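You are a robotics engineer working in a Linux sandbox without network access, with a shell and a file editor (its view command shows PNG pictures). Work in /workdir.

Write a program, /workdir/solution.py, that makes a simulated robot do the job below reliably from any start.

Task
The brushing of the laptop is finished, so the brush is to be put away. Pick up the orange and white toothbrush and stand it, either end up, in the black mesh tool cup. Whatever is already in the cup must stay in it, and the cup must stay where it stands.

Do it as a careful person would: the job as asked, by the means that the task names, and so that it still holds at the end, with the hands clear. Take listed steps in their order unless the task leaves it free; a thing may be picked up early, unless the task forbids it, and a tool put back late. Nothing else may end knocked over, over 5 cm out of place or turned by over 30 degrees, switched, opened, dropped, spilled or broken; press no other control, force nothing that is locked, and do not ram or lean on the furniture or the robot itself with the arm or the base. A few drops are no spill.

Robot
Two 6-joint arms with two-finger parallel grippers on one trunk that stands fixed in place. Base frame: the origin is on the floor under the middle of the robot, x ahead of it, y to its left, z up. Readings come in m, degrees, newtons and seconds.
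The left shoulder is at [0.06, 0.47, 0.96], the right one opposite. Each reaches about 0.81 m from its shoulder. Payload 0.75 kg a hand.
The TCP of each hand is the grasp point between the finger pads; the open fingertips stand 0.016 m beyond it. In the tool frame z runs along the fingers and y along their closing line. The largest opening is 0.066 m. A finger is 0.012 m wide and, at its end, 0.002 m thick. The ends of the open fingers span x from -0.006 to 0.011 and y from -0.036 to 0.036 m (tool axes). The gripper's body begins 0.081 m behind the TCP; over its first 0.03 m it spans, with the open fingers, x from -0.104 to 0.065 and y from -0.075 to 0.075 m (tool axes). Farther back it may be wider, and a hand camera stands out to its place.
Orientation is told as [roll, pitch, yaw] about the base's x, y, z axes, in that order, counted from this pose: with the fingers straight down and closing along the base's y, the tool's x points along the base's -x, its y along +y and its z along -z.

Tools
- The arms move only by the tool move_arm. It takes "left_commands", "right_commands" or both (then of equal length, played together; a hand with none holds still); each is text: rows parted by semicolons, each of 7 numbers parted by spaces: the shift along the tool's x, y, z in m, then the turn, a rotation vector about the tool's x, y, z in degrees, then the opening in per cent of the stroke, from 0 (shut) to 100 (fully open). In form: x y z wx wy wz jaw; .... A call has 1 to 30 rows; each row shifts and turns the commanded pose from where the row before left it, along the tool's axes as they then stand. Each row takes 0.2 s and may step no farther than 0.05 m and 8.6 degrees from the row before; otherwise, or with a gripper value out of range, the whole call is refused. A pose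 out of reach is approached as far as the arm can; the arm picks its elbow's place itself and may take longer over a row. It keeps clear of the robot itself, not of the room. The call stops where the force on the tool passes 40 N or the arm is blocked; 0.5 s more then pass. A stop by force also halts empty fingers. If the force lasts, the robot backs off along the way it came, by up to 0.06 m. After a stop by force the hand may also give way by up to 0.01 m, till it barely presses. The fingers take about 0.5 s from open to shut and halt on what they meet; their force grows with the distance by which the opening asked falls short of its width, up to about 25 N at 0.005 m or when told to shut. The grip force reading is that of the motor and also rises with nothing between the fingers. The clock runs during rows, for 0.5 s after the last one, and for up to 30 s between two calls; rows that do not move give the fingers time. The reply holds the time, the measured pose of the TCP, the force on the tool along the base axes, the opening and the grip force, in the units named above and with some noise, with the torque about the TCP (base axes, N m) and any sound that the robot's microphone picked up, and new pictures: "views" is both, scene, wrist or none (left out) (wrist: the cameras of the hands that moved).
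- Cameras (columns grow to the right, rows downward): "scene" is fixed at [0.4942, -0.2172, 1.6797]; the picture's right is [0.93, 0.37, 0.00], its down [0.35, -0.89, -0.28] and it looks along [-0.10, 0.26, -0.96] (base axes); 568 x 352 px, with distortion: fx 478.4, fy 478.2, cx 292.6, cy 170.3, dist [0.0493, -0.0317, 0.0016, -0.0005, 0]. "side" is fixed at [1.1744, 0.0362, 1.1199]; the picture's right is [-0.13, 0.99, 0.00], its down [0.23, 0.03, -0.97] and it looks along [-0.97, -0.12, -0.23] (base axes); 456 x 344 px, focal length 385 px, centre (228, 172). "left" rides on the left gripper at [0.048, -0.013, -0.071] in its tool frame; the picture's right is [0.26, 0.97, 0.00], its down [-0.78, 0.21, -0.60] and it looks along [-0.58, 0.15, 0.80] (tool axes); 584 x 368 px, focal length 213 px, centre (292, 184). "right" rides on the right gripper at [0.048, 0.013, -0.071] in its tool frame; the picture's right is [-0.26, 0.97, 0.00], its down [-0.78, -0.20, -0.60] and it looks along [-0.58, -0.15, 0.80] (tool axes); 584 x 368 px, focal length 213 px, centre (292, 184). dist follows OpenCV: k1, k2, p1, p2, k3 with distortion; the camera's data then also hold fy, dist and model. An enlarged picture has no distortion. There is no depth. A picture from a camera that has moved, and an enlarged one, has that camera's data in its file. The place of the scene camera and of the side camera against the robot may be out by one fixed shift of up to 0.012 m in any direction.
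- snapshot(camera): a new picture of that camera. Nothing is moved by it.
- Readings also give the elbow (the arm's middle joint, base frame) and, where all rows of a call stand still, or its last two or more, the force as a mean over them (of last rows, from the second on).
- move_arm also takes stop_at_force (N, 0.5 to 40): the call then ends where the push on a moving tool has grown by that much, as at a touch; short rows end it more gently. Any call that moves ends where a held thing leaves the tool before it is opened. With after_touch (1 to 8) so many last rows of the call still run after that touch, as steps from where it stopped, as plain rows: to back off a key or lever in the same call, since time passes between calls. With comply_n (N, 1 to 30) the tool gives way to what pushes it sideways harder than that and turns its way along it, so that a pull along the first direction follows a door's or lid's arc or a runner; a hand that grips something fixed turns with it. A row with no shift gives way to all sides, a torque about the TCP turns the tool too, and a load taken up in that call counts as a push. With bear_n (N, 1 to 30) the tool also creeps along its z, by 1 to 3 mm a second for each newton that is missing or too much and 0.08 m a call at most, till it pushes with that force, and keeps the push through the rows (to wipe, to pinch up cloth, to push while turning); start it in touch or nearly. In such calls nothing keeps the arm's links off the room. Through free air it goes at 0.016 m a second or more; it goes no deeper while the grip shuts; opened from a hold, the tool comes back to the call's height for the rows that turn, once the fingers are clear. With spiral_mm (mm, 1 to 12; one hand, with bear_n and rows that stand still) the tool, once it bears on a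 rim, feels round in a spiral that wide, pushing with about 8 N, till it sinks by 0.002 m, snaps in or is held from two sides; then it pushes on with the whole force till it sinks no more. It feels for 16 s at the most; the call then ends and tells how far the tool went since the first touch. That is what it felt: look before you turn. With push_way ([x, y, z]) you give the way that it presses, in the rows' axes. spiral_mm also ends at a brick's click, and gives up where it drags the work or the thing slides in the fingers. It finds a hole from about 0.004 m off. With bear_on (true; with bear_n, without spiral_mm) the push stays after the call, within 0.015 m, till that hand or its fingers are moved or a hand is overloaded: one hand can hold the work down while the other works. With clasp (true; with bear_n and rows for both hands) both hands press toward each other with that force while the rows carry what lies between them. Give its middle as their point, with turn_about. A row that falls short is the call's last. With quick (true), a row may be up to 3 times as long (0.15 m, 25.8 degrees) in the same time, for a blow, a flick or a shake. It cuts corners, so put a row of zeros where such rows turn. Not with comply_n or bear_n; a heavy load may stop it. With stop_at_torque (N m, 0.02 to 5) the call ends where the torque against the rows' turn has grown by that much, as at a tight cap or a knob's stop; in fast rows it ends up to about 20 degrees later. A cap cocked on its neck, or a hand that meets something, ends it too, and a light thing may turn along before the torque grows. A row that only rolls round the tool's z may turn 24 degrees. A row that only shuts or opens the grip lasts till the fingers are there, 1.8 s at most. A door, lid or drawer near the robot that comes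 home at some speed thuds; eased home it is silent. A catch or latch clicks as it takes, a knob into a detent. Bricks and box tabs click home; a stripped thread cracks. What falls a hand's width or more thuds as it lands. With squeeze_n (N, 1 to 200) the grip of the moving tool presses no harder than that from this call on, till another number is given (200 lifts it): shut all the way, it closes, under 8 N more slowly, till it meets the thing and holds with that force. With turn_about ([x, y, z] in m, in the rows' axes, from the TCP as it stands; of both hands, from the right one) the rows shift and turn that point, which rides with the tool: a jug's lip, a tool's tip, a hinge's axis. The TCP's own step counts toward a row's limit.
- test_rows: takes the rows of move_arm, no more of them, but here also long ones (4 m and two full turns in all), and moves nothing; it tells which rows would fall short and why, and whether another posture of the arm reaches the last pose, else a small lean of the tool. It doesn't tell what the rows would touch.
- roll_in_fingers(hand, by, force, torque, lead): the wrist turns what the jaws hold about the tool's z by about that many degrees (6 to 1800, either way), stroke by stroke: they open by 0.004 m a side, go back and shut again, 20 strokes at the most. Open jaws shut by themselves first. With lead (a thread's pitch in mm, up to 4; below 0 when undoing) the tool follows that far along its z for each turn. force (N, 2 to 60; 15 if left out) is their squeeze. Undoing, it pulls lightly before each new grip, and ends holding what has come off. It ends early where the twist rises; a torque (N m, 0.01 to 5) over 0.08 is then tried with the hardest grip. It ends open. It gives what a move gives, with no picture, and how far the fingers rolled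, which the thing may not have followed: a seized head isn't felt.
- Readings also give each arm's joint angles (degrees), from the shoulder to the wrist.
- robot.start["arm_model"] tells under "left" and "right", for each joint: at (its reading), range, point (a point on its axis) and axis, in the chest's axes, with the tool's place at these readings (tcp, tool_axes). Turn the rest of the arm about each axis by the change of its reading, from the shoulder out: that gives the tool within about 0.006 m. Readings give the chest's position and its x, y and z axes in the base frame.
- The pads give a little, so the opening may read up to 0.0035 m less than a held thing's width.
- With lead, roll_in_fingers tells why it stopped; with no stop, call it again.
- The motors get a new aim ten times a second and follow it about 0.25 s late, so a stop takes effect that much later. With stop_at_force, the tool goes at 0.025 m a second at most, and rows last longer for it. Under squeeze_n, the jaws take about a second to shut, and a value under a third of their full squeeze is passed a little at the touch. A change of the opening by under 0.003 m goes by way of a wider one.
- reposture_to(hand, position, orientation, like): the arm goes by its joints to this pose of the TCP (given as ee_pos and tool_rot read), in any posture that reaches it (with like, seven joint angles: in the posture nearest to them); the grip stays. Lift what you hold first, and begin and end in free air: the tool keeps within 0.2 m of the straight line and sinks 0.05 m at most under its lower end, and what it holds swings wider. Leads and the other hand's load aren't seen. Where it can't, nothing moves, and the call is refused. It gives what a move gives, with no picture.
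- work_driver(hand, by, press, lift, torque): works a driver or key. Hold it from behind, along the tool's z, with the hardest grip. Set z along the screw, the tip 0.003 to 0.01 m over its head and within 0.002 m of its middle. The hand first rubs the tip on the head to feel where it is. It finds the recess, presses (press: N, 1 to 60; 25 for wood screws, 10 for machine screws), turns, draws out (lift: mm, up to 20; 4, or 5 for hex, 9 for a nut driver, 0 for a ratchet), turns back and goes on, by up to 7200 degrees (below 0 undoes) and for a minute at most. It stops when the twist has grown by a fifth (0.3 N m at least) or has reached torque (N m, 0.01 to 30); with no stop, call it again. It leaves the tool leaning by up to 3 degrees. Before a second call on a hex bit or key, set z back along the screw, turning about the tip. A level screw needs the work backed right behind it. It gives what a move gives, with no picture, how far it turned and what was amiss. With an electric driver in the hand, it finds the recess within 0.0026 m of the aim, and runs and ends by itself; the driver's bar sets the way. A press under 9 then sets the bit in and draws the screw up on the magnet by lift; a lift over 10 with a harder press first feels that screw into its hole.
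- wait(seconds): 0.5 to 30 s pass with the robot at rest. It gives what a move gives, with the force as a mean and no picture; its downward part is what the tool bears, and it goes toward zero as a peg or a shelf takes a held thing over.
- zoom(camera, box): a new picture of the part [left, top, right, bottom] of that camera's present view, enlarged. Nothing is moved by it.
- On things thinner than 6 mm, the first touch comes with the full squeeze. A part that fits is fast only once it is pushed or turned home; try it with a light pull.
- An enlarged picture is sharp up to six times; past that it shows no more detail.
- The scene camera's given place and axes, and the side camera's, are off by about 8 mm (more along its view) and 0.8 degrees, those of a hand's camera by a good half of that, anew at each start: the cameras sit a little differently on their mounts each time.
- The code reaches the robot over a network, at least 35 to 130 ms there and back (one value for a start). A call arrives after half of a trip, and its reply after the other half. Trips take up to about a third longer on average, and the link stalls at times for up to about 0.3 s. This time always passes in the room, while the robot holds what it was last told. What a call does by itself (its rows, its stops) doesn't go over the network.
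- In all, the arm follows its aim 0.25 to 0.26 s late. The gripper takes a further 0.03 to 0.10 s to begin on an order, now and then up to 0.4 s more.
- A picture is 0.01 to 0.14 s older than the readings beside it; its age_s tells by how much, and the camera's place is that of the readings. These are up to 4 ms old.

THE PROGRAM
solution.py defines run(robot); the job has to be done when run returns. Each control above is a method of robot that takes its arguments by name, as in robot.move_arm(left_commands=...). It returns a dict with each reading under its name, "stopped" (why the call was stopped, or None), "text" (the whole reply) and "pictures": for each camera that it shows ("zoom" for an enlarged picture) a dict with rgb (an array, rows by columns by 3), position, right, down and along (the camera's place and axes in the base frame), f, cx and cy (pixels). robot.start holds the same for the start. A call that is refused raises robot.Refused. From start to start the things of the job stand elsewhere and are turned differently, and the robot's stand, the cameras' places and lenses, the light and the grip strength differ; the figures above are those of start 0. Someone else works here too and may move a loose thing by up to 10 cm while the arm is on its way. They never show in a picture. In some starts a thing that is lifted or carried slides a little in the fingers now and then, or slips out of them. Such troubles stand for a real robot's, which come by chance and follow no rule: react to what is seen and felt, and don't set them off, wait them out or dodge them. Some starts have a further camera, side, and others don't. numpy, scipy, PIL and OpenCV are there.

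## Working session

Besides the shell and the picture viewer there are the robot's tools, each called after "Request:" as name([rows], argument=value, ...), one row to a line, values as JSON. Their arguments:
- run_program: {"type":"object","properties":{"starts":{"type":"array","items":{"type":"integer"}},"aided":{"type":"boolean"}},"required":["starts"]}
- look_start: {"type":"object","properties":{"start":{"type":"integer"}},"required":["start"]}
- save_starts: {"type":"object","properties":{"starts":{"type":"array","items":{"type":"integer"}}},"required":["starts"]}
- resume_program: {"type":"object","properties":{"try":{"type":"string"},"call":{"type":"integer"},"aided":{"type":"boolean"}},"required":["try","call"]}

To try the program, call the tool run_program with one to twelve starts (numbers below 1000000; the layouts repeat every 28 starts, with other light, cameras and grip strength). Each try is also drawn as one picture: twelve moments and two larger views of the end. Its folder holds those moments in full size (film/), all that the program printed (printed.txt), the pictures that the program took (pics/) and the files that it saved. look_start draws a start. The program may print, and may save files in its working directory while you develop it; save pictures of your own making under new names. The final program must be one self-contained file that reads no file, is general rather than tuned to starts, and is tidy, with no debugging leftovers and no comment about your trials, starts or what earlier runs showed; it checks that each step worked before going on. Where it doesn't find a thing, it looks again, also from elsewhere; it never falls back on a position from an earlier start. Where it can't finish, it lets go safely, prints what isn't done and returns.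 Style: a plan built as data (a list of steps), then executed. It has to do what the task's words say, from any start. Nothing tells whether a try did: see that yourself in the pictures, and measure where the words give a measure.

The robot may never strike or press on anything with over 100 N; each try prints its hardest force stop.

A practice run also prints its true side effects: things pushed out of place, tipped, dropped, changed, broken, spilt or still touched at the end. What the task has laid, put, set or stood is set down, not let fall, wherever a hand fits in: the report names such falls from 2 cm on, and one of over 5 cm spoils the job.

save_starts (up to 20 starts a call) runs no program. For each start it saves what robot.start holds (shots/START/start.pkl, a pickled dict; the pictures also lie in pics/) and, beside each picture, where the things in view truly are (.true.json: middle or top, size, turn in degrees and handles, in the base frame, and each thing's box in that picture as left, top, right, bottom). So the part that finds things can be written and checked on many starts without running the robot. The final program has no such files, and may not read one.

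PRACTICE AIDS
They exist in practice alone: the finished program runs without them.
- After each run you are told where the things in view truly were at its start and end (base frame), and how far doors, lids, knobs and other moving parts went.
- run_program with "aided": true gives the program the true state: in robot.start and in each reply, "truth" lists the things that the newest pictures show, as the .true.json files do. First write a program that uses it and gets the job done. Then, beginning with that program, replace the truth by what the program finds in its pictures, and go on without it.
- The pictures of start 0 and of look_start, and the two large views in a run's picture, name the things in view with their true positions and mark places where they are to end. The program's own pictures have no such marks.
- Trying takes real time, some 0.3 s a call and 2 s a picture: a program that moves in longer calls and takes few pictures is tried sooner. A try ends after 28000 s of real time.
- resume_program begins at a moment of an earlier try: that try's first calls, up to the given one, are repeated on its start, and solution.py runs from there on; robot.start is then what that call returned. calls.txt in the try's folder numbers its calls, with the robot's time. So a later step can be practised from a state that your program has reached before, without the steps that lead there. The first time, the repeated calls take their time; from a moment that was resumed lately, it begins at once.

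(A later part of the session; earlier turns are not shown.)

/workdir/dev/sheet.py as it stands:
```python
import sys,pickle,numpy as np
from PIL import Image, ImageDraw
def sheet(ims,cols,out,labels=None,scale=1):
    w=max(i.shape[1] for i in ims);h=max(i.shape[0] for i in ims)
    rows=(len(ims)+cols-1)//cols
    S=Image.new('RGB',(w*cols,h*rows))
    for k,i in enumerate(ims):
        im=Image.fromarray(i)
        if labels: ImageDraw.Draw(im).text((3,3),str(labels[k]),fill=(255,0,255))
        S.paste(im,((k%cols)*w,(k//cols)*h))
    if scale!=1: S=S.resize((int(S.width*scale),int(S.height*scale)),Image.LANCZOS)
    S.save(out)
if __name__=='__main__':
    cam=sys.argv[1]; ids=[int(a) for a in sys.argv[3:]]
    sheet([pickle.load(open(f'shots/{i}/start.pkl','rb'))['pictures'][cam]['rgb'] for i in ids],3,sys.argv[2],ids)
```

```bash
cd /workdir; python dev/summ.py runs/019_start* 2>&1 | cut -c1-400 | head -60; cat dev/trace.py; cat dev/replay.py | head -60
```

```text
019_start12  calls 53 cup events [] release(foot,drop) (2, 16) in hand (51, 48, 59) stops 0 0
019_start18  calls 55 cup events [] release(foot,drop) (1, 13) in hand (49, 49, 52) stops 0 0
019_start22  calls 90 cup events [] release(foot,drop) (0, 9) in hand (46, 44, 47) stops 0 0
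019_start24  calls 59 cup events [] release(foot,drop) (2, 12) in hand (42, 42, 44) stops 0 0
019_start27  calls 205 cup events [(121, 4, 0)] release(foot,drop) (1, 11) in hand (55, 53, 65) stops 2 4
019_start3   calls 58 cup events [] release(foot,drop) (1, 1) in hand (48, 45, 50) stops 0 0
"""trace.py RUN FIRST LAST: raw log lines with the brush in the tool frame"""
import sys,pickle,numpy as np
sys.path.insert(0,'/workdir/dev')
from scipy.spatial.transform import Rotation
np.set_printoptions(precision=3,suppress=True,linewidth=200)
s,L=pickle.load(open(sys.argv[1]+'/log.pkl','rb'))
for i,(n,k,r) in enumerate(L,1):
    if n!='move_arm' or not isinstance(r,dict) or not int(sys.argv[2])<=i<=int(sys.argv[3]): continue
    a='left' if 'left_commands' in k else 'right'
    b=next((t for t in r.get('truth',[]) if t['name']=='orange toothbrush'),None)
    R=Rotation.from_euler('xyz',r[a+'_tool_rot'],degrees=True).as_matrix()@np.diag([-1.,1,-1]); p=np.array(r[a+'_ee_pos'])
    print(i,'t%.1f'%r['clock'],'n',k[a+'_commands'].count(';')+1,(p*1000).round().astype(int),'w',r[a+'_grip_width'],'f',r[a+'_finger_force'],b and (b['centre'],b['yaw'],b['tilt'],b['foot_top_z'][0]),b and (R.T@(b['centre']-p)*1000).round().astype(int),r['stopped'] or '',r.get('heard',''))
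"""python3 dev/replay.py RUN [-v] [-p out.png] : replay a logged run with its own solution.py"""
import sys,pickle,numpy as np,cv2,importlib.util,os
sys.path.insert(0,'/workdir/dev')
from sheet import sheet
np.set_printoptions(precision=3,suppress=True,linewidth=200)
def load(path):
    src=open(path).read().split('\n_run = run')[0]
    import types
    m=types.ModuleType('sol'); exec(compile(src,path,'exec'),m.__dict__); return m
def thing(r,name):
    for t in r.get('truth',[]) if isinstance(r,dict) else []:
        if t['name']==name: return t
def ends(t):
    """true handle end and head end of the brush (approx)"""
    return t
def replay(run,verbose=False,out=None,src=None):
    start,log=pickle.load(open(run+'/log.pkl','rb'))
    M=load(src or run+'/solution.py')
    st={'i':0,'step':''}; ims=[];labs=[]
    class Refused(Exception): pass
    class End(BaseException): pass
    class R:
        def __getattr__(self,name):
            def f(**kw):
                if st['i']>=len(log): raise End
                n,k,r=log[st['i']]; st['i']+=1
                if n!=name: print('DIVERGED',st['i'],n,name); raise End
                if isinstance(r,str): print(st['i'],'REFUSED',r); raise Refused(r)
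                st['last']=r
                if name=='move_arm':
                    a='left' if 'left_commands' in k else 'right'
                    b=thing(r,'orange toothbrush'); c=thing(r,'mesh tool cup')
                    if verbose or r['stopped']:
                        print(f"{st['i']:3d} {st['step'][:9]:9s} {a[0]} n={k[a+'_commands'].count(';')+1:2d}",np.array(r[a+'_ee_pos'])*1000//1,'F',np.round(r[a+'_ft_force']).astype(int),'w',r[a+'_grip_width'],
                          'B',b and (b['centre'],b['yaw'],b['tilt'],b['foot_top_z'][0]),'C',c and (c['centre'][:2],c['tilt']),r['stopped'] or '',[ (x,r[x]) for x in r if 'sound' in x or 'heard' in x] or '')
                return r
            return f
    robot=R(); R.start=start; R.Refused=Refused
    def draw(view,lines,col):
        im=view.picture['rgb'].copy()
        for line,c in zip(lines,col):
            for u in view.pixels(line): cv2.circle(im,(int(round(u[0])),int(round(u[1]))),1,c,-1)
        return im
    fh=M.find_held_brush
    def find_held(view,pinch,tip,hd,*a,**k):
        sp,stp,m=fh(view,pinch,tip,hd,*a,**k)[:3]
        print(f"   [{st['i']}] held match {m:.2f} dpinch",(sp-pinch)*1000//1,'dtip',(stp-tip)*1000//1,'tip',stp)
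        ims.append(draw(view,[np.linspace(pinch,tip,12),np.linspace(sp,stp,12)],[(0,0,255),(0,255,0)]));labs.append(f"{st['i']} {m:.2f}")
        return sp,stp,m
    M.find_held_brush=find_held
    tl=M.track_lying_brush
    def track(view,brush,pivot,radius):
        b,m=tl(view,brush,pivot,radius)
        print(f"   [{st['i']}] wrist match {m:.2f}",b,'d',(b-brush)[:2]*1000//1)
        if os.environ.get('WRIST'): ims.append(draw(view,[M.lying(brush),M.lying(b)],[(0,0,255),(0,255,0)]));labs.append(f"{st['i']} {m:.2f}")
        return b,m
    M.track_lying_brush=track
    ms=M.match_standing_brush
    def standing(view,cup):
        m=ms(view,cup); print(f"   [{st['i']}] standing {m:.2f}"); ims.append(view.picture['rgb']);labs.append(f"{st['i']} stand {m:.2f}"); return m
```

View /workdir/runs/019_start27/film.png

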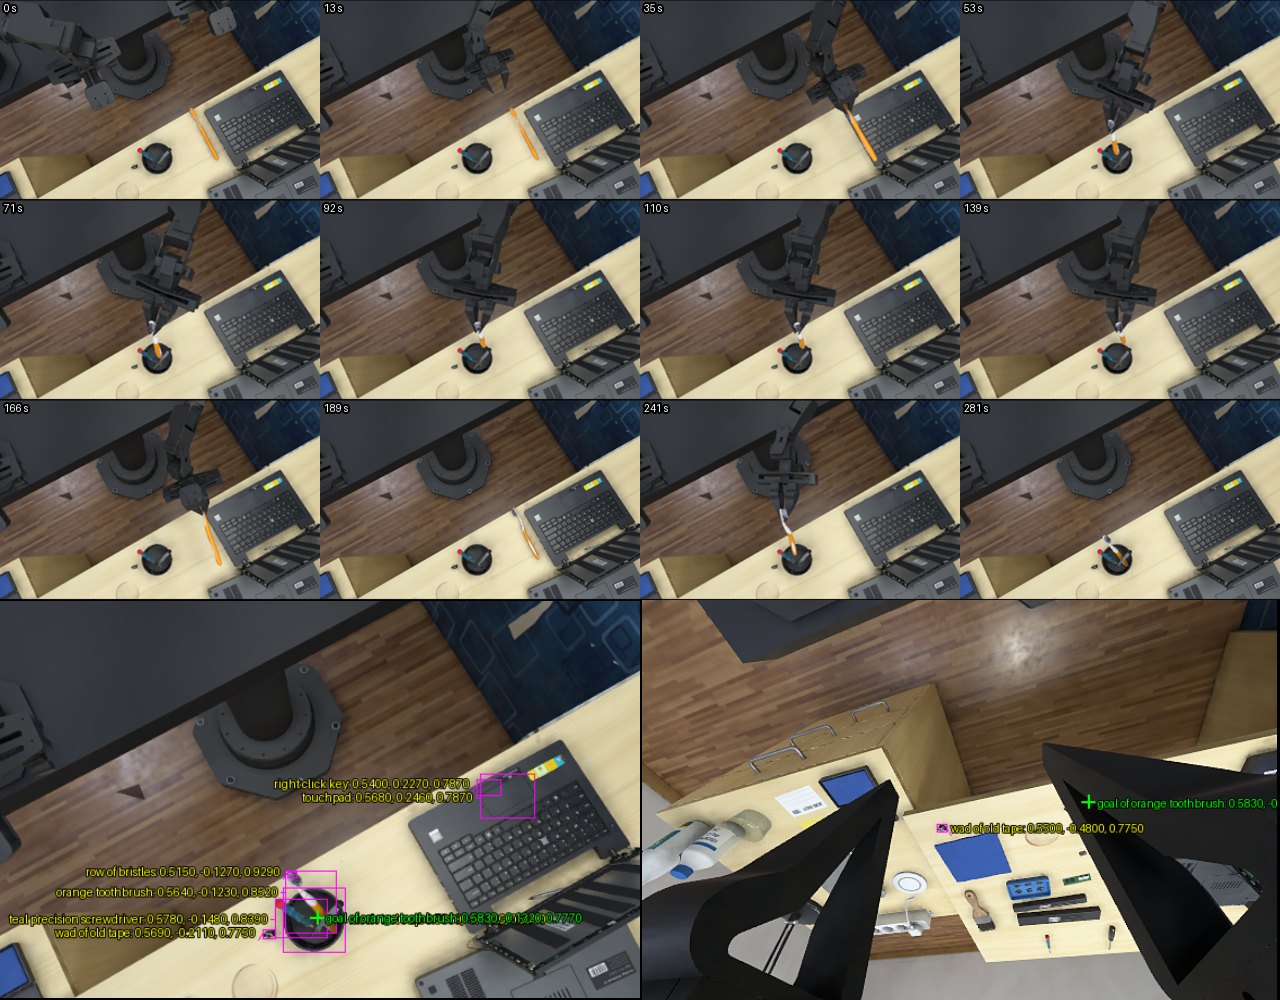

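```bash
cd /workdir; python dev/replay.py runs/019_start27 -v -p /tmp/r27.png 2>&1 | cut -c1-210 | sed -n 1,175p
```

```text
  1 clear the l n=10 [ 278.  331. 1082.] F [ 9 -7  8] w 0.0659 B ([0.589, 0.04, 0.779], 177.0, 1, 0.768) C ([0.58, -0.13], 0)  
  2 clear the r n=10 [ 279. -331. 1081.] F [10  6  7] w 0.0661 B ([0.589, 0.04, 0.779], 177.0, 1, 0.768) C ([0.58, -0.13], 0)  
  6 reach for l n=21 [432.  48. 871.] F [-7 14  3] w 0.0357 B ([0.589, 0.04, 0.779], 177.0, 1, 0.768) C ([0.58, -0.13], 0)  
   grip left (27, False, np.float64(45.0), np.float64(0.0), 55)
   [9] wrist match 0.70 [  0.586   0.069 183.5    90.   ] d [-7. 28.]
   [9] wrist match 0.69 [  0.586   0.068 183.5    90.   ] d [-7. 28.]
 10 centre th l n= 6 [472.  59. 835.] F [-10  16   3] w 0.0357 B ([0.589, 0.04, 0.779], 177.0, 1, 0.768) C ([0.58, -0.13], 0)  
   [11] wrist match 0.71 [  0.587   0.068 183.     90.   ] d [ 1. -1.]
   [11] wrist match 0.71 [  0.587   0.068 183.     90.   ] d [ 1. -1.]
 12 centre th l n= 4 [504.  64. 815.] F [-12  16   5] w 0.0357 B ([0.589, 0.04, 0.779], 177.0, 1, 0.768) C ([0.58, -0.13], 0)  
   [13] wrist match 0.68 [  0.588   0.066 183.     90.   ] d [ 1. -2.]
   [13] wrist match 0.68 [  0.588   0.066 183.     90.   ] d [ 1. -2.]
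 14 pinch it  l n= 5 [539.  62. 808.] F [-14  17   5] w 0.0357 B ([0.589, 0.04, 0.779], 177.0, 1, 0.768) C ([0.58, -0.13], 0)  
 15 pinch it  l n= 1 [540.  63. 805.] F [-7  6  4] w 0.0357 B ([0.589, 0.04, 0.779], 177.0, 1, 0.768) C ([0.58, -0.13], 0)  
 16 pinch it  l n= 1 [541.  62. 803.] F [ 2 -4  5] w 0.0357 B ([0.589, 0.04, 0.779], 177.0, 1, 0.768) C ([0.58, -0.13], 0)  
 17 pinch it  l n= 1 [540.  64. 798.] F [ 3 -4  5] w 0.0357 B ([0.589, 0.04, 0.779], 177.0, 1, 0.768) C ([0.58, -0.13], 0)  
 18 pinch it  l n= 2 [540.  63. 796.] F [-10  11   5] w 0.0357 B ([0.589, 0.04, 0.779], 177.0, 1, 0.768) C ([0.58, -0.13], 0)  
 19 pinch it  l n= 1 [541.  63. 795.] F [-1  0  5] w 0.0357 B ([0.589, 0.04, 0.779], 177.0, 1, 0.768) C ([0.58, -0.13], 0)  
 20 pinch it  l n= 2 [540.  63. 790.] F [ 3 -4  4] w 0.0357 B ([0.589, 0.04, 0.779], 177.0, 1, 0.768) C ([0.58, -0.13], 0)  
 21 pinch it  l n= 2 [540.  63. 789.] F [-1  0  5] w 0.0357 B ([0.589, 0.04, 0.779], 177.0, 1, 0.768) C ([0.58, -0.13], 0)  
 22 pinch it  l n= 1 [539.  64. 783.] F [-12  14   7] w 0.0357 B ([0.589, 0.04, 0.779], 177.0, 1, 0.768) C ([0.58, -0.13], 0)  
 23 pinch it  l n= 1 [540.  63. 783.] F [-14  17   8] w 0.0359 B ([0.589, 0.04, 0.779], 177.0, 1, 0.768) C ([0.58, -0.13], 0)  
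 24 pinch it  l n= 1 [540.  63. 783.] F [-14  15  10] w 0.0356 B ([0.589, 0.04, 0.779], 177.0, 1, 0.768) C ([0.58, -0.13], 0)  
 25 pinch it  l n= 1 [540.  63. 783.] F [-11  12   5] w 0.0356 B ([0.589, 0.04, 0.779], 177.0, 1, 0.768) C ([0.58, -0.13], 0)  
 26 pinch it  l n= 1 [540.  63. 783.] F [ 5 -5  2] w 0.0356 B ([0.589, 0.04, 0.779], 177.0, 1, 0.768) C ([0.58, -0.13], 0)  
 27 pinch it  l n= 4 [539.  63. 782.] F [-6  8  3] w 0.008 B ([0.589, 0.041, 0.779], 176.0, 2, 0.768) C ([0.58, -0.13], 0)  
 28 lift it   l n=18 [537.  64. 973.] F [-2  2 -9] w 0.0079 B ([0.589, 0.049, 0.973], 179.0, 7, 0.96) C ([0.58, -0.13], 0)  
 30 turn the  l n=22 [ 505.  -74. 1058.] F [ 22 -24   3] w 0.0075 B ([0.525, -0.102, 1.009], 166.0, 111, 0.921) C ([0.58, -0.13], 0)  
   [31] held match 0.74 dpinch [-4.  3.  0.] dtip [13.  8.  7.] tip [ 0.583 -0.119  0.939]
   way [-0.94   0.342  0.   ] axis [-0.53   0.139  0.837] toolz [ 0.457 -0.758 -0.465] shift [ 0.001 -0.019  0.   ]
 32 aim its t l n= 2 [ 498.  -80. 1064.] F [-9 11 -6] w 0.0075 B ([0.519, -0.109, 1.016], 166.0, 112, 0.929) C ([0.58, -0.13], 0)  
 33 aim its t l n= 7 [ 495.  -80. 1030.] F [ 9 -9  6] w 0.0075 B ([0.514, -0.111, 0.983], 164.0, 112, 0.896) C ([0.58, -0.13], 0)  
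   [34] held match 0.73 dpinch [-5.  0.  0.] dtip [-3. -4.  1.] tip [ 0.572 -0.13   0.914]
 35 lean it t l n=10 [ 517.  -87. 1037.] F [-19  25  -7] w 0.0075 B ([0.533, -0.114, 0.99], 162.0, 111, 0.898) C ([0.58, -0.13], 0)  
   [36] held match 0.78 dpinch [-3.  3.  0.] dtip [ 1. -3.  2.] tip [ 0.577 -0.131  0.912]
   way [-0.94   0.342  0.   ] axis [-0.314  0.131  0.94 ] toolz [ 0.639 -0.539 -0.549] shift [-0.006 -0.015  0.   ]
 37 guide the l n= 6 [ 517.  -87. 1036.] F [-17  20  -5] w 0.0075 B ([0.534, -0.114, 0.988], 161.0, 111, 0.896) C ([0.58, -0.13], 0)  
 38 guide the l n= 2 [ 515.  -83. 1030.] F [ 21 -28   4] w 0.0075 B ([0.53, -0.11, 0.981], 161.0, 111, 0.889) C ([0.58, -0.13], 0)  
   [39] held match 0.76 dpinch [0. 0. 0.] dtip [0. 0. 0.] tip [ 0.573 -0.127  0.903]
 40 set it on l n=14 [ 518.  -81. 1028.] F [ 5 -6  7] w 0.0074 B ([0.533, -0.109, 0.979], 160.0, 111, 0.887) C ([0.58, -0.13], 0)  
 41 set it on l n= 1 [ 524.  -85. 1021.] F [-22  23  -6] w 0.0074 B ([0.539, -0.113, 0.972], 160.0, 110, 0.879) C ([0.58, -0.13], 0)  
 42 set it on l n= 1 [ 525.  -86. 1017.] F [-12  12  -1] w 0.0074 B ([0.54, -0.113, 0.968], 161.0, 110, 0.876) C ([0.58, -0.13], 0)  
 43 set it on l n= 1 [ 526.  -86. 1014.] F [-12  12   0] w 0.0074 B ([0.541, -0.113, 0.965], 161.0, 110, 0.872) C ([0.58, -0.13], 0)  
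 44 set it on l n= 1 [ 527.  -86. 1012.] F [ 5 -6  7] w 0.0074 B ([0.542, -0.113, 0.963], 161.0, 110, 0.871) C ([0.58, -0.13], 0)  
 45 set it on l n= 1 [ 527.  -86. 1007.] F [0 0 5] w 0.0074 B ([0.542, -0.113, 0.958], 161.0, 110, 0.865) C ([0.58, -0.13], 0)  
 46 set it on l n= 1 [ 527.  -86. 1004.] F [ 4 -6  7] w 0.0074 B ([0.542, -0.113, 0.955], 162.0, 110, 0.862) C ([0.58, -0.13], 0)  
 47 set it on l n= 1 [527. -87. 998.] F [-4  4  3] w 0.0074 B ([0.542, -0.113, 0.948], 162.0, 109, 0.855) C ([0.58, -0.13], 0)  
 48 set it on l n= 1 [528. -87. 996.] F [-8  8  2] w 0.0074 B ([0.542, -0.113, 0.946], 162.0, 109, 0.853) C ([0.58, -0.13], 0)  
 49 set it on l n= 1 [528. -87. 991.] F [-18  22  -2] w 0.0074 B ([0.542, -0.113, 0.941], 163.0, 109, 0.848) C ([0.58, -0.13], 0)  
 50 set it on l n= 2 [529. -89. 994.] F [-16  19   1] w 0.0074 B ([0.543, -0.116, 0.944], 161.0, 110, 0.851) C ([0.58, -0.13], 0)  
 51 set it on l n= 2 [530. -89. 989.] F [ 6 -5  7] w 0.0074 B ([0.544, -0.116, 0.94], 161.0, 110, 0.847) C ([0.58, -0.13], 0)  
 52 set it on l n= 2 [528. -89. 981.] F [ 15 -18   3] w 0.0074 B ([0.542, -0.116, 0.932], 162.0, 109, 0.839) C ([0.58, -0.13], 0)  
 53 set it on l n= 1 [528. -88. 976.] F [ 15 -19   3] w 0.0074 B ([0.541, -0.115, 0.926], 162.0, 109, 0.833) C ([0.58, -0.13], 0)  
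 54 set it on l n= 2 [528. -88. 976.] F [-6  6  1] w 0.0074 B ([0.542, -0.115, 0.926], 162.0, 109, 0.833) C ([0.58, -0.13], 0)  
 55 set it on l n= 1 [528. -88. 975.] F [0 2 6] w 0.0074 B ([0.542, -0.115, 0.926], 162.0, 109, 0.833) C ([0.58, -0.13], 0)  
 56 set it on l n= 1 [529. -88. 975.] F [ 6 -6  7] w 0.0074 B ([0.542, -0.116, 0.925], 161.0, 109, 0.832) C ([0.58, -0.13], 0)  
 57 set it on l n= 1 [528. -88. 974.] F [-18  22  -3] w 0.0074 B ([0.542, -0.114, 0.924], 163.0, 109, 0.831) C ([0.58, -0.13], 0)  
Could not set it on the floor of the cup: the brush has caught on something above the floor of the cup.
 58 lift it   l n=14 [ 525.  -83. 1091.] F [ 11 -12  -1] w 0.0074 B ([0.543, -0.106, 1.043], 162.0, 110, 0.95) C ([0.58, -0.13], 0)  
 59 see where l n= 7 [ 524.   28. 1092.] F [ 18 -15   5] w 0.0074 B ([0.54, 0.002, 1.041], 162.0, 109, 0.948) C ([0.58, -0.13], 0)  
 62 turn the  l n=30 [ 524.  -40. 1100.] F [-18  23 -10] w 0.0071 B ([0.542, -0.102, 1.097], 115.0, 11, 1.078) C ([0.58, -0.13], 0)  
 63 turn the  l n=25 [ 517.  -82. 1057.] F [ 19 -29   3] w 0.0069 B ([0.534, -0.11, 1.015], 152.0, 114, 0.924) C ([0.58, -0.13], 0)  
   [64] held match 0.80 dpinch [ 1. -2.  0.] dtip [ 2. -8.  2.] tip [ 0.58  -0.133  0.933]
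   way [-0.94   0.342  0.   ] axis [-0.423  0.228  0.877] toolz [ 0.727 -0.528 -0.439] shift [-0.005 -0.016  0.   ]
 65 aim its t l n= 1 [ 510.  -76. 1058.] F [ 17 -27   3] w 0.0069 B ([0.527, -0.106, 1.016], 151.0, 114, 0.925) C ([0.58, -0.13], 0)  
 66 aim its t l n= 3 [ 510.  -76. 1034.] F [ 15 -26   0] w 0.0069 B ([0.525, -0.107, 0.992], 149.0, 114, 0.901) C ([0.58, -0.13], 0)  
   [67] held match 0.79 dpinch [-5.  0.  0.] dtip [-3. -3.  1.] tip [ 0.569 -0.132  0.912]
 68 lean it t l n= 7 [ 522.  -73. 1047.] F [ 4 -3 -4] w 0.0068 B ([0.536, -0.09, 0.998], 167.0, 104, 0.903) C ([0.58, -0.13], 0)  
 69 lean it t l n= 3 [ 522.  -73. 1037.] F [-18  23  -6] w 0.0068 B ([0.537, -0.089, 0.987], 171.0, 103, 0.892) C ([0.58, -0.13], 0)  
 70 lean it t l n= 2 [ 525.  -75. 1029.] F [-15  18  -3] w 0.0068 B ([0.539, -0.091, 0.979], 172.0, 103, 0.884) C ([0.58, -0.13], 0)  
 71 lean it t l n= 2 [ 526.  -77. 1022.] F [-20  27  -5] w 0.0068 B ([0.54, -0.092, 0.973], 173.0, 103, 0.878) C ([0.58, -0.13], 0)  
   [72] held match 0.78 dpinch [6. 5. 0.] dtip [ 8. 14. -1.] tip [ 0.572 -0.098  0.886]
 73 lean it t l n= 7 [ 523.  -77. 1032.] F [-21  28  -9] w 0.0068 B ([0.538, -0.094, 0.983], 169.0, 103, 0.888) C ([0.58, -0.13], 0) stopped in row 5 (left hand): the force on the tool passed its limit at 40 N 
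Could not lean it toward the free side: stopped in row 5 (left hand): the force on the tool passed its limit at 40 N (the readings are from after the stop); the commanded pose is now the measured one.
 74 lift it   l n= 5 [ 515.  -65. 1059.] F [ 22 -30   7] w 0.0068 B ([0.529, -0.08, 1.009], 173.0, 102, 0.914) C ([0.58, -0.13], 0)  
 75 lift it   l n= 3 [ 508.  -55. 1080.] F [ 1  0 -9] w 0.0068 B ([0.523, -0.069, 1.03], 176.0, 102, 0.935) C ([0.58, -0.13], 0)  
 76 lift it   l n= 2 [ 505.  -51. 1091.] F [ -2   2 -10] w 0.0068 B ([0.52, -0.065, 1.041], 176.0, 101, 0.946) C ([0.58, -0.13], 0)  
 78 turn the  l n= 4 [ 510.  -85. 1059.] F [ 19 -30   4] w 0.0068 B ([0.526, -0.112, 1.015], 150.0, 111, 0.923) C ([0.58, -0.13], 0)  
   [79] held match 0.83 dpinch [-2. -6.  0.] dtip [ -4. -11.   0.] tip [ 0.569 -0.134  0.933]
   way [-0.94   0.342  0.   ] axis [-0.398  0.221  0.89 ] toolz [ 0.721 -0.519 -0.459] shift [-0.004 -0.016  0.   ]
 80 aim its t l n= 1 [ 513.  -80. 1059.] F [ 18 -29   3] w 0.0068 B ([0.529, -0.107, 1.016], 150.0, 111, 0.924) C ([0.58, -0.13], 0)  
 81 aim its t l n= 3 [ 513.  -76. 1037.] F [ 17 -28   2] w 0.0068 B ([0.529, -0.106, 0.994], 149.0, 112, 0.902) C ([0.58, -0.13], 0)  
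   [82] held match 0.80 dpinch [-5.  0.  0.] dtip [-3. -2.  0.] tip [ 0.571 -0.128  0.913]
 83 lean it t l n= 6 [ 523.  -75. 1046.] F [ 22 -31   5] w 0.0065 B ([0.537, -0.093, 0.996], 163.0, 104, 0.901) C ([0.58, -0.13], 0)  
 84 lean it t l n= 4 [ 523.  -76. 1038.] F [-18  23  -5] w 0.0065 B ([0.537, -0.092, 0.988], 163.0, 103, 0.894) C ([0.58, -0.13], 0)  
 85 lean it t l n= 2 [ 524.  -77. 1034.] F [-11  14  -2] w 0.0065 B ([0.538, -0.094, 0.985], 163.0, 103, 0.89) C ([0.58, -0.13], 0)  
 86 lean it t l n= 2 [ 526.  -78. 1030.] F [-2  2  3] w 0.0065 B ([0.54, -0.095, 0.98], 163.0, 103, 0.885) C ([0.58, -0.13], 0)  
   [87] held match 0.81 dpinch [6. 6. 0.] dtip [ 6. 10. -1.] tip [ 0.572 -0.105  0.894]
 88 lean it t l n= 6 [ 515.  -79. 1034.] F [-2  6 -8] w 0.0065 B ([0.529, -0.095, 0.985], 168.0, 103, 0.89) C ([0.58, -0.13], 0)  
 89 lean it t l n= 3 [ 514.  -83. 1027.] F [-12  18  -3] w 0.0065 B ([0.528, -0.099, 0.977], 168.0, 103, 0.883) C ([0.58, -0.13], 0)  
 90 lean it t l n= 2 [ 515.  -85. 1018.] F [-18  27  -5] w 0.0065 B ([0.529, -0.101, 0.968], 169.0, 102, 0.874) C ([0.58, -0.13], 0)  
 91 lean it t l n= 2 [ 516.  -88. 1012.] F [-14  19  -3] w 0.0065 B ([0.53, -0.104, 0.962], 168.0, 103, 0.867) C ([0.58, -0.13], 0)  
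   [92] held match 0.72 dpinch [0. 0. 0.] dtip [0. 0. 0.] tip [ 0.561 -0.111  0.875]
 93 lean it t l n= 7 [ 512.  -84. 1036.] F [ 11 -16  -2] w 0.0065 B ([0.526, -0.1, 0.987], 166.0, 103, 0.892) C ([0.58, -0.13], 0)  
 94 lean it t l n= 3 [ 516.  -82. 1031.] F [-15  19  -3] w 0.0065 B ([0.529, -0.098, 0.981], 166.0, 102, 0.886) C ([0.58, -0.13], 0)  
 95 lean it t l n= 2 [ 517.  -85. 1027.] F [-4  5  2] w 0.0065 B ([0.531, -0.101, 0.977], 165.0, 103, 0.882) C ([0.58, -0.13], 0)  
 96 lean it t l n= 2 [ 518.  -86. 1022.] F [ 1 -2  5] w 0.0065 B ([0.532, -0.103, 0.972], 165.0, 103, 0.877) C ([0.58, -0.13], 0)  
   [97] held match 0.75 dpinch [ 0. -2.  0.] dtip [ 0. -1. -1.] tip [ 0.563 -0.112  0.885]
Could not lean it toward the free side: the tip is not over the free part of the cup.
 98 lift it   l n= 7 [ 506.  -69. 1079.] F [ 19 -26   6] w 0.0065 B ([0.52, -0.085, 1.03], 163.0, 103, 0.935) C ([0.58, -0.13], 0)  
 99 lift it   l n= 2 [ 503.  -65. 1086.] F [ 10 -13  -1] w 0.0065 B ([0.518, -0.08, 1.037], 165.0, 102, 0.942) C ([0.58, -0.13], 0)  
101 turn the  l n= 3 [ 509.  -84. 1056.] F [ 17 -28   4] w 0.0065 B ([0.526, -0.111, 1.012], 153.0, 111, 0.92) C ([0.58, -0.13], 0)  
   [102] held match 0.80 dpinch [-5. -4.  0.] dtip [-6. -9.  0.] tip [ 0.568 -0.131  0.93 ]
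   way [-0.94   0.342  0.   ] axis [-0.407  0.212  0.889] toolz [ 0.722 -0.52  -0.456] shift [-0.006 -0.014  0.   ]
103 aim its t l n= 2 [ 513.  -83. 1061.] F [-9 13 -7] w 0.0065 B ([0.529, -0.109, 1.018], 151.0, 111, 0.926) C ([0.58, -0.13], 0)  
104 aim its t l n= 5 [ 516.  -79. 1030.] F [ 17 -28   1] w 0.0065 B ([0.531, -0.107, 0.987], 151.0, 111, 0.895) C ([0.58, -0.13], 0)  
   [105] held match 0.71 dpinch [-7.  1.  0.] dtip [ 0. -2.  4.] tip [ 0.575 -0.128  0.909]
106 lean it t l n= 7 [ 519.  -69. 1042.] F [ 5 -6 -4] w 0.0065 B ([0.531, -0.085, 0.991], 165.0, 100, 0.896) C ([0.58, -0.13], 0)  
107 lean it t l n= 4 [ 520.  -71. 1037.] F [ 3 -6  7] w 0.0065 B ([0.532, -0.087, 0.987], 163.0, 100, 0.891) C ([0.58, -0.13], 0)  
108 lean it t l n= 2 [ 523.  -73. 1023.] F [-19  26  -8] w 0.0065 B ([0.535, -0.088, 0.972], 166.0, 100, 0.877) C ([0.58, -0.13], 0)  
109 lean it t l n= 2 [ 526.  -75. 1015.] F [-20  28  -8] w 0.0065 B ([0.537, -0.09, 0.964], 166.0, 100, 0.869) C ([0.58, -0.13], 0)  
   [110] held match 0.74 dpinch [11.  2.  0.] dtip [ 4. 11. -3.] tip [ 0.565 -0.097  0.877]
111 lean it t l n= 9 [ 516.  -74. 1036.] F [ 21 -26   3] w 0.0065 B ([0.528, -0.088, 0.985], 167.0, 100, 0.89) C ([0.58, -0.13], 0)  
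112 lean it t l n= 4 [ 513.  -77. 1025.] F [-18  25  -8] w 0.0065 B ([0.525, -0.092, 0.975], 168.0, 99, 0.879) C ([0.58, -0.13], 0)  
113 lean it t l n= 3 [ 515.  -80. 1012.] F [-8 12 -1] w 0.0065 B ([0.526, -0.094, 0.961], 171.0, 99, 0.866) C ([0.58, -0.13], 0)  
114 lean it t l n= 3 [ 516.  -83. 1006.] F [-3  4  4] w 0.0065 B ([0.528, -0.097, 0.955], 169.0, 99, 0.86) C ([0.582, -0.131], 0)  
   [115] held match 0.80 dpinch [0. 1. 0.] dtip [-2. -1. -1.] tip [ 0.553 -0.104  0.867]
116 lean it t l n= 8 [ 512.  -75. 1030.] F [ 11 -17  -2] w 0.0065 B ([0.524, -0.09, 0.979], 168.0, 99, 0.884) C ([0.582, -0.131], 0)  
117 lean it t l n= 4 [ 515.  -77. 1024.] F [ 5 -6  8] w 0.0065 B ([0.526, -0.092, 0.973], 167.0, 99, 0.878) C ([0.582, -0.131], 0)  
118 lean it t l n= 3 [ 517.  -79. 1008.] F [-19  27  -6] w 0.0065 B ([0.528, -0.093, 0.957], 171.0, 99, 0.861) C ([0.582, -0.131], 0)  
119 lean it t l n= 3 [519. -82. 997.] F [-18  26  -5] w 0.0065 B ([0.53, -0.096, 0.946], 171.0, 99, 0.851) C ([0.582, -0.131], 0)  
   [120] held match 0.74 dpinch [ 0. -3.  0.] dtip [-2.  1. -1.] tip [ 0.554 -0.1    0.857]
Could not lean it toward the free side: the tip is not over the free part of the cup.
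121 clear the l n=10 [ 503.  -56. 1085.] F [ 15 -19   3] w 0.0065 B ([0.514, -0.068, 1.034], 172.0, 98, 0.939) C ([0.583, -0.132], 0)  
122 clear the l n= 1 [ 500.  -53. 1093.] F [ 18 -24   6] w 0.0065 B ([0.512, -0.065, 1.042], 172.0, 98, 0.946) C ([0.583, -0.132], 0)  
123 clear the l n=30 [534.  55. 954.] F [ 18 -24   2] w 0.0064 B ([0.584, 0.028, 0.954], 168.0, 26, 0.941) C ([0.583, -0.132], 0)  
124 clear the l n= 8 [536.  64. 851.] F [ 3 -5  5] w 0.0064 B ([0.587, 0.041, 0.853], 177.0, 35, 0.836) C ([0.583, -0.132], 0)  
125 clear the l n= 7 [538.  62. 802.] F [-15  15   6] w 0.0064 B ([0.589, 0.037, 0.803], 177.0, 36, 0.787) C ([0.583, -0.132], 0)  
126 clear the l n= 2 [540.  61. 802.] F [ 0 -1  4] w 0.0064 B ([0.591, 0.036, 0.803], 177.0, 37, 0.786) C ([0.583, -0.132], 0)  
127 clear the l n= 1 [540.  62. 797.] F [-9 12  5] w 0.0064 B ([0.59, 0.037, 0.797], 177.0, 36, 0.781) C ([0.583, -0.132], 0)  
128 clear the l n= 2 [539.  63. 794.] F [ 4 -5  4] w 0.0064 B ([0.589, 0.039, 0.794], 177.0, 36, 0.778) C ([0.583, -0.132], 0)  
129 clear the l n= 2 [539.  64. 790.] F [-10  10   6] w 0.0064 B ([0.589, 0.039, 0.791], 177.0, 36, 0.775) C ([0.583, -0.132], 0)  
130 clear the l n= 1 [539.  63. 788.] F [-15  16   6] w 0.0064 B ([0.59, 0.038, 0.789], 177.0, 36, 0.772) C ([0.583, -0.132], 0)  
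131 clear the l n= 1 [540.  62. 785.] F [-7  9  6] w 0.0064 B ([0.59, 0.037, 0.786], 177.0, 36, 0.769) C ([0.583, -0.132], 0)  
132 clear the l n= 1 [540.  63. 783.] F [ 3 -5  4] w 0.0065 B ([0.59, 0.037, 0.784], 177.0, 37, 0.767) C ([0.583, -0.132], 0)  
133 clear the l n= 1 [540.  63. 782.] F [-7  6  9] w 0.0065 B ([0.59, 0.037, 0.783], 177.0, 37, 0.766) C ([0.583, -0.132], 0)  
134 clear the l n= 1 [540.  63. 782.] F [-4  4 10] w 0.0065 B ([0.59, 0.037, 0.783], 177.0, 37, 0.766) C ([0.583, -0.132], 0)  
135 clear the l n= 1 [540.  63. 782.] F [-2  3  5] w 0.0065 B ([0.59, 0.037, 0.783], 176.0, 37, 0.766) C ([0.583, -0.132], 0)  
136 clear the l n= 4 [540.  64. 782.] F [-1  0  0] w 0.0237 B ([0.59, 0.046, 0.777], 177.0, 83, 0.767) C ([0.583, -0.132], 0) stopped in row 2 (left hand): the force on the tool passed its limit at 40 N (the re
137 clear the l n= 4 [541.  66. 783.] F [ 4 -8  0] w 0.0354 B ([0.59, 0.046, 0.777], 177.0, 83, 0.767) C ([0.583, -0.132], 0)  
138 clear the l n=12 [480.  62. 879.] F [ 13 -17  -6] w 0.036 B ([0.59, 0.046, 0.777], 177.0, 83, 0.767) C ([0.583, -0.132], 0)  
139 clear the l n=20 [ 279.  331. 1085.] F [10 -6  5] w 0.036 B ([0.59, 0.046, 0.777], 177.0, 83, 0.767) C ([0.583, -0.132], 0)  
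   [142] standing 0.00
144 reach for l n=20 [449.  28. 880.] F [-14  24   0] w 0.036 B ([0.59, 0.046, 0.777], 177.0, 83, 0.767) C ([0.583, -0.132], 0)  
   grip left (26, False, np.float64(35.0), np.float64(20.0), 55)
   [147] wrist match 0.78 [  0.581   0.057 182.5     0.   ] d [-13.   1.]
   [147] wrist match 0.78 [  0.581   0.057 182.5     0.   ] d [-13.   1.]
148 centre th l n= 6 [487.  30. 846.] F [-18  27   2] w 0.036 B ([0.59, 0.046, 0.777], 177.0, 83, 0.767) C ([0.583, -0.132], 0)  
   [149] wrist match 0.79 [  0.578   0.055 183.      0.   ] d [-4. -2.]
   [149] wrist match 0.79 [  0.578   0.055 183.      0.   ] d [-4. -2.]
150 centre th l n= 4 [504.  44. 824.] F [-17  23   4] w 0.036 B ([0.59, 0.046, 0.777], 177.0, 83, 0.767) C ([0.583, -0.132], 0)  
   [151] wrist match 0.78 [  0.578   0.056 182.5     0.   ] d [-1.  0.]
   [151] wrist match 0.78 [  0.578   0.056 182.5     0.   ] d [-1.  0.]
152 pinch it  l n= 5 [536.  59. 816.] F [-20  25   4] w 0.036 B ([0.59, 0.046, 0.777], 177.0, 83, 0.767) C ([0.583, -0.132], 0)  
153 pinch it  l n= 2 [536.  58. 811.] F [  7 -10   4] w 0.036 B ([0.59, 0.046, 0.777], 177.0, 83, 0.767) C ([0.583, -0.132], 0)  
154 pinch it  l n= 1 [535.  59. 808.] F [ 5 -8  5] w 0.036 B ([0.59, 0.046, 0.777], 177.0, 83, 0.767) C ([0.583, -0.132], 0)  
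155 pinch it  l n= 2 [536.  59. 808.] F [-7  8  3] w 0.036 B ([0.59, 0.046, 0.777], 177.0, 83, 0.767) C ([0.583, -0.132], 0)  
156 pinch it  l n= 1 [536.  58. 805.] F [-10  11   4] w 0.036 B ([0.59, 0.046, 0.777], 177.0, 83, 0.767) C ([0.583, -0.132], 0)  
157 pinch it  l n= 2 [534.  60. 798.] F [0 0 4] w 0.036 B ([0.59, 0.046, 0.777], 177.0, 83, 0.767) C ([0.583, -0.132], 0)  
158 pinch it  l n= 2 [536.  57. 798.] F [-21  28   4] w 0.036 B ([0.59, 0.046, 0.777], 177.0, 83, 0.767) C ([0.583, -0.132], 0)  
159 pinch it  l n= 1 [536.  58. 796.] F [-12  15   5] w 0.036 B ([0.59, 0.046, 0.777], 177.0, 83, 0.767) C ([0.583, -0.132], 0)  
160 pinch it  l n= 2 [534.  60. 789.] F [  6 -10   4] w 0.036 B ([0.59, 0.046, 0.777], 177.0, 83, 0.767) C ([0.583, -0.132], 0)  
161 pinch it  l n= 2 [535.  59. 788.] F [-18  24   5] w 0.036 B ([0.59, 0.046, 0.777], 177.0, 83, 0.767) C ([0.583, -0.132], 0)  
162 pinch it  l n= 1 [535.  58. 786.] F [-20  25   7] w 0.0358 B ([0.59, 0.046, 0.777], 177.0, 83, 0.767) C ([0.583, -0.132], 0)  
163 pinch it  l n= 1 [536.  57. 786.] F [-21  26   8] w 0.036 B ([0.59, 0.046, 0.777], 177.0, 83, 0.767) C ([0.583, -0.132], 0)  
164 pinch it  l n= 1 [536.  56. 786.] F [-23  27  10] w 0.0355 B ([0.59, 0.046, 0.777], 177.0, 83, 0.767) C ([0.583, -0.132], 0)  
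165 pinch it  l n= 1 [536.  57. 786.] F [-19  23   4] w 0.036 B ([0.59, 0.046, 0.777], 177.0, 83, 0.767) C ([0.583, -0.132], 0)  
166 pinch it  l n= 4 [536.  57. 784.] F [-10  13   4] w 0.0181 B ([0.59, 0.046, 0.777], 177.0, 83, 0.767) C ([0.583, -0.132], 0)  
167 pinch it  l n= 2 [535.  58. 782.] F [ 12 -19   4] w 0.0177 B ([0.59, 0.046, 0.777], 177.0, 83, 0.767) C ([0.583, -0.132], 0)  
168 pinch it  l n= 1 [535.  58. 782.] F [ 11 -16   6] w 0.0177 B ([0.59, 0.046, 0.777], 177.0, 83, 0.767) C ([0.583, -0.132], 0)  
169 pinch it  l n= 2 [535.  58. 782.] F [-9  8  8] w 0.0175 B ([0.59, 0.046, 0.777], 177.0, 83, 0.767) C ([0.583, -0.132], 0)  
170 pinch it  l n= 1 [535.  58. 782.] F [-11  14   5] w 0.0174 B ([0.59, 0.046, 0.777], 177.0, 83, 0.767) C ([0.583, -0.132], 0)  
171 pinch it  l n= 1 [535.  58. 782.] F [ 6 -8  2] w 0.0174 B ([0.59, 0.046, 0.777], 177.0, 83, 0.767) C ([0.583, -0.132], 0)  
172 pinch it  l n= 4 [534.  58. 781.] F [ 13 -17   0] w 0.0063 B ([0.589, 0.044, 0.777], 179.0, 83, 0.767) C ([0.583, -0.132], 0)  
173 lift it   l n=18 [529.  65. 968.] F [ 20 -26   2] w 0.0053 B ([0.583, 0.054, 0.964], 179.0, 80, 0.954) C ([0.583, -0.132], 0)  
```

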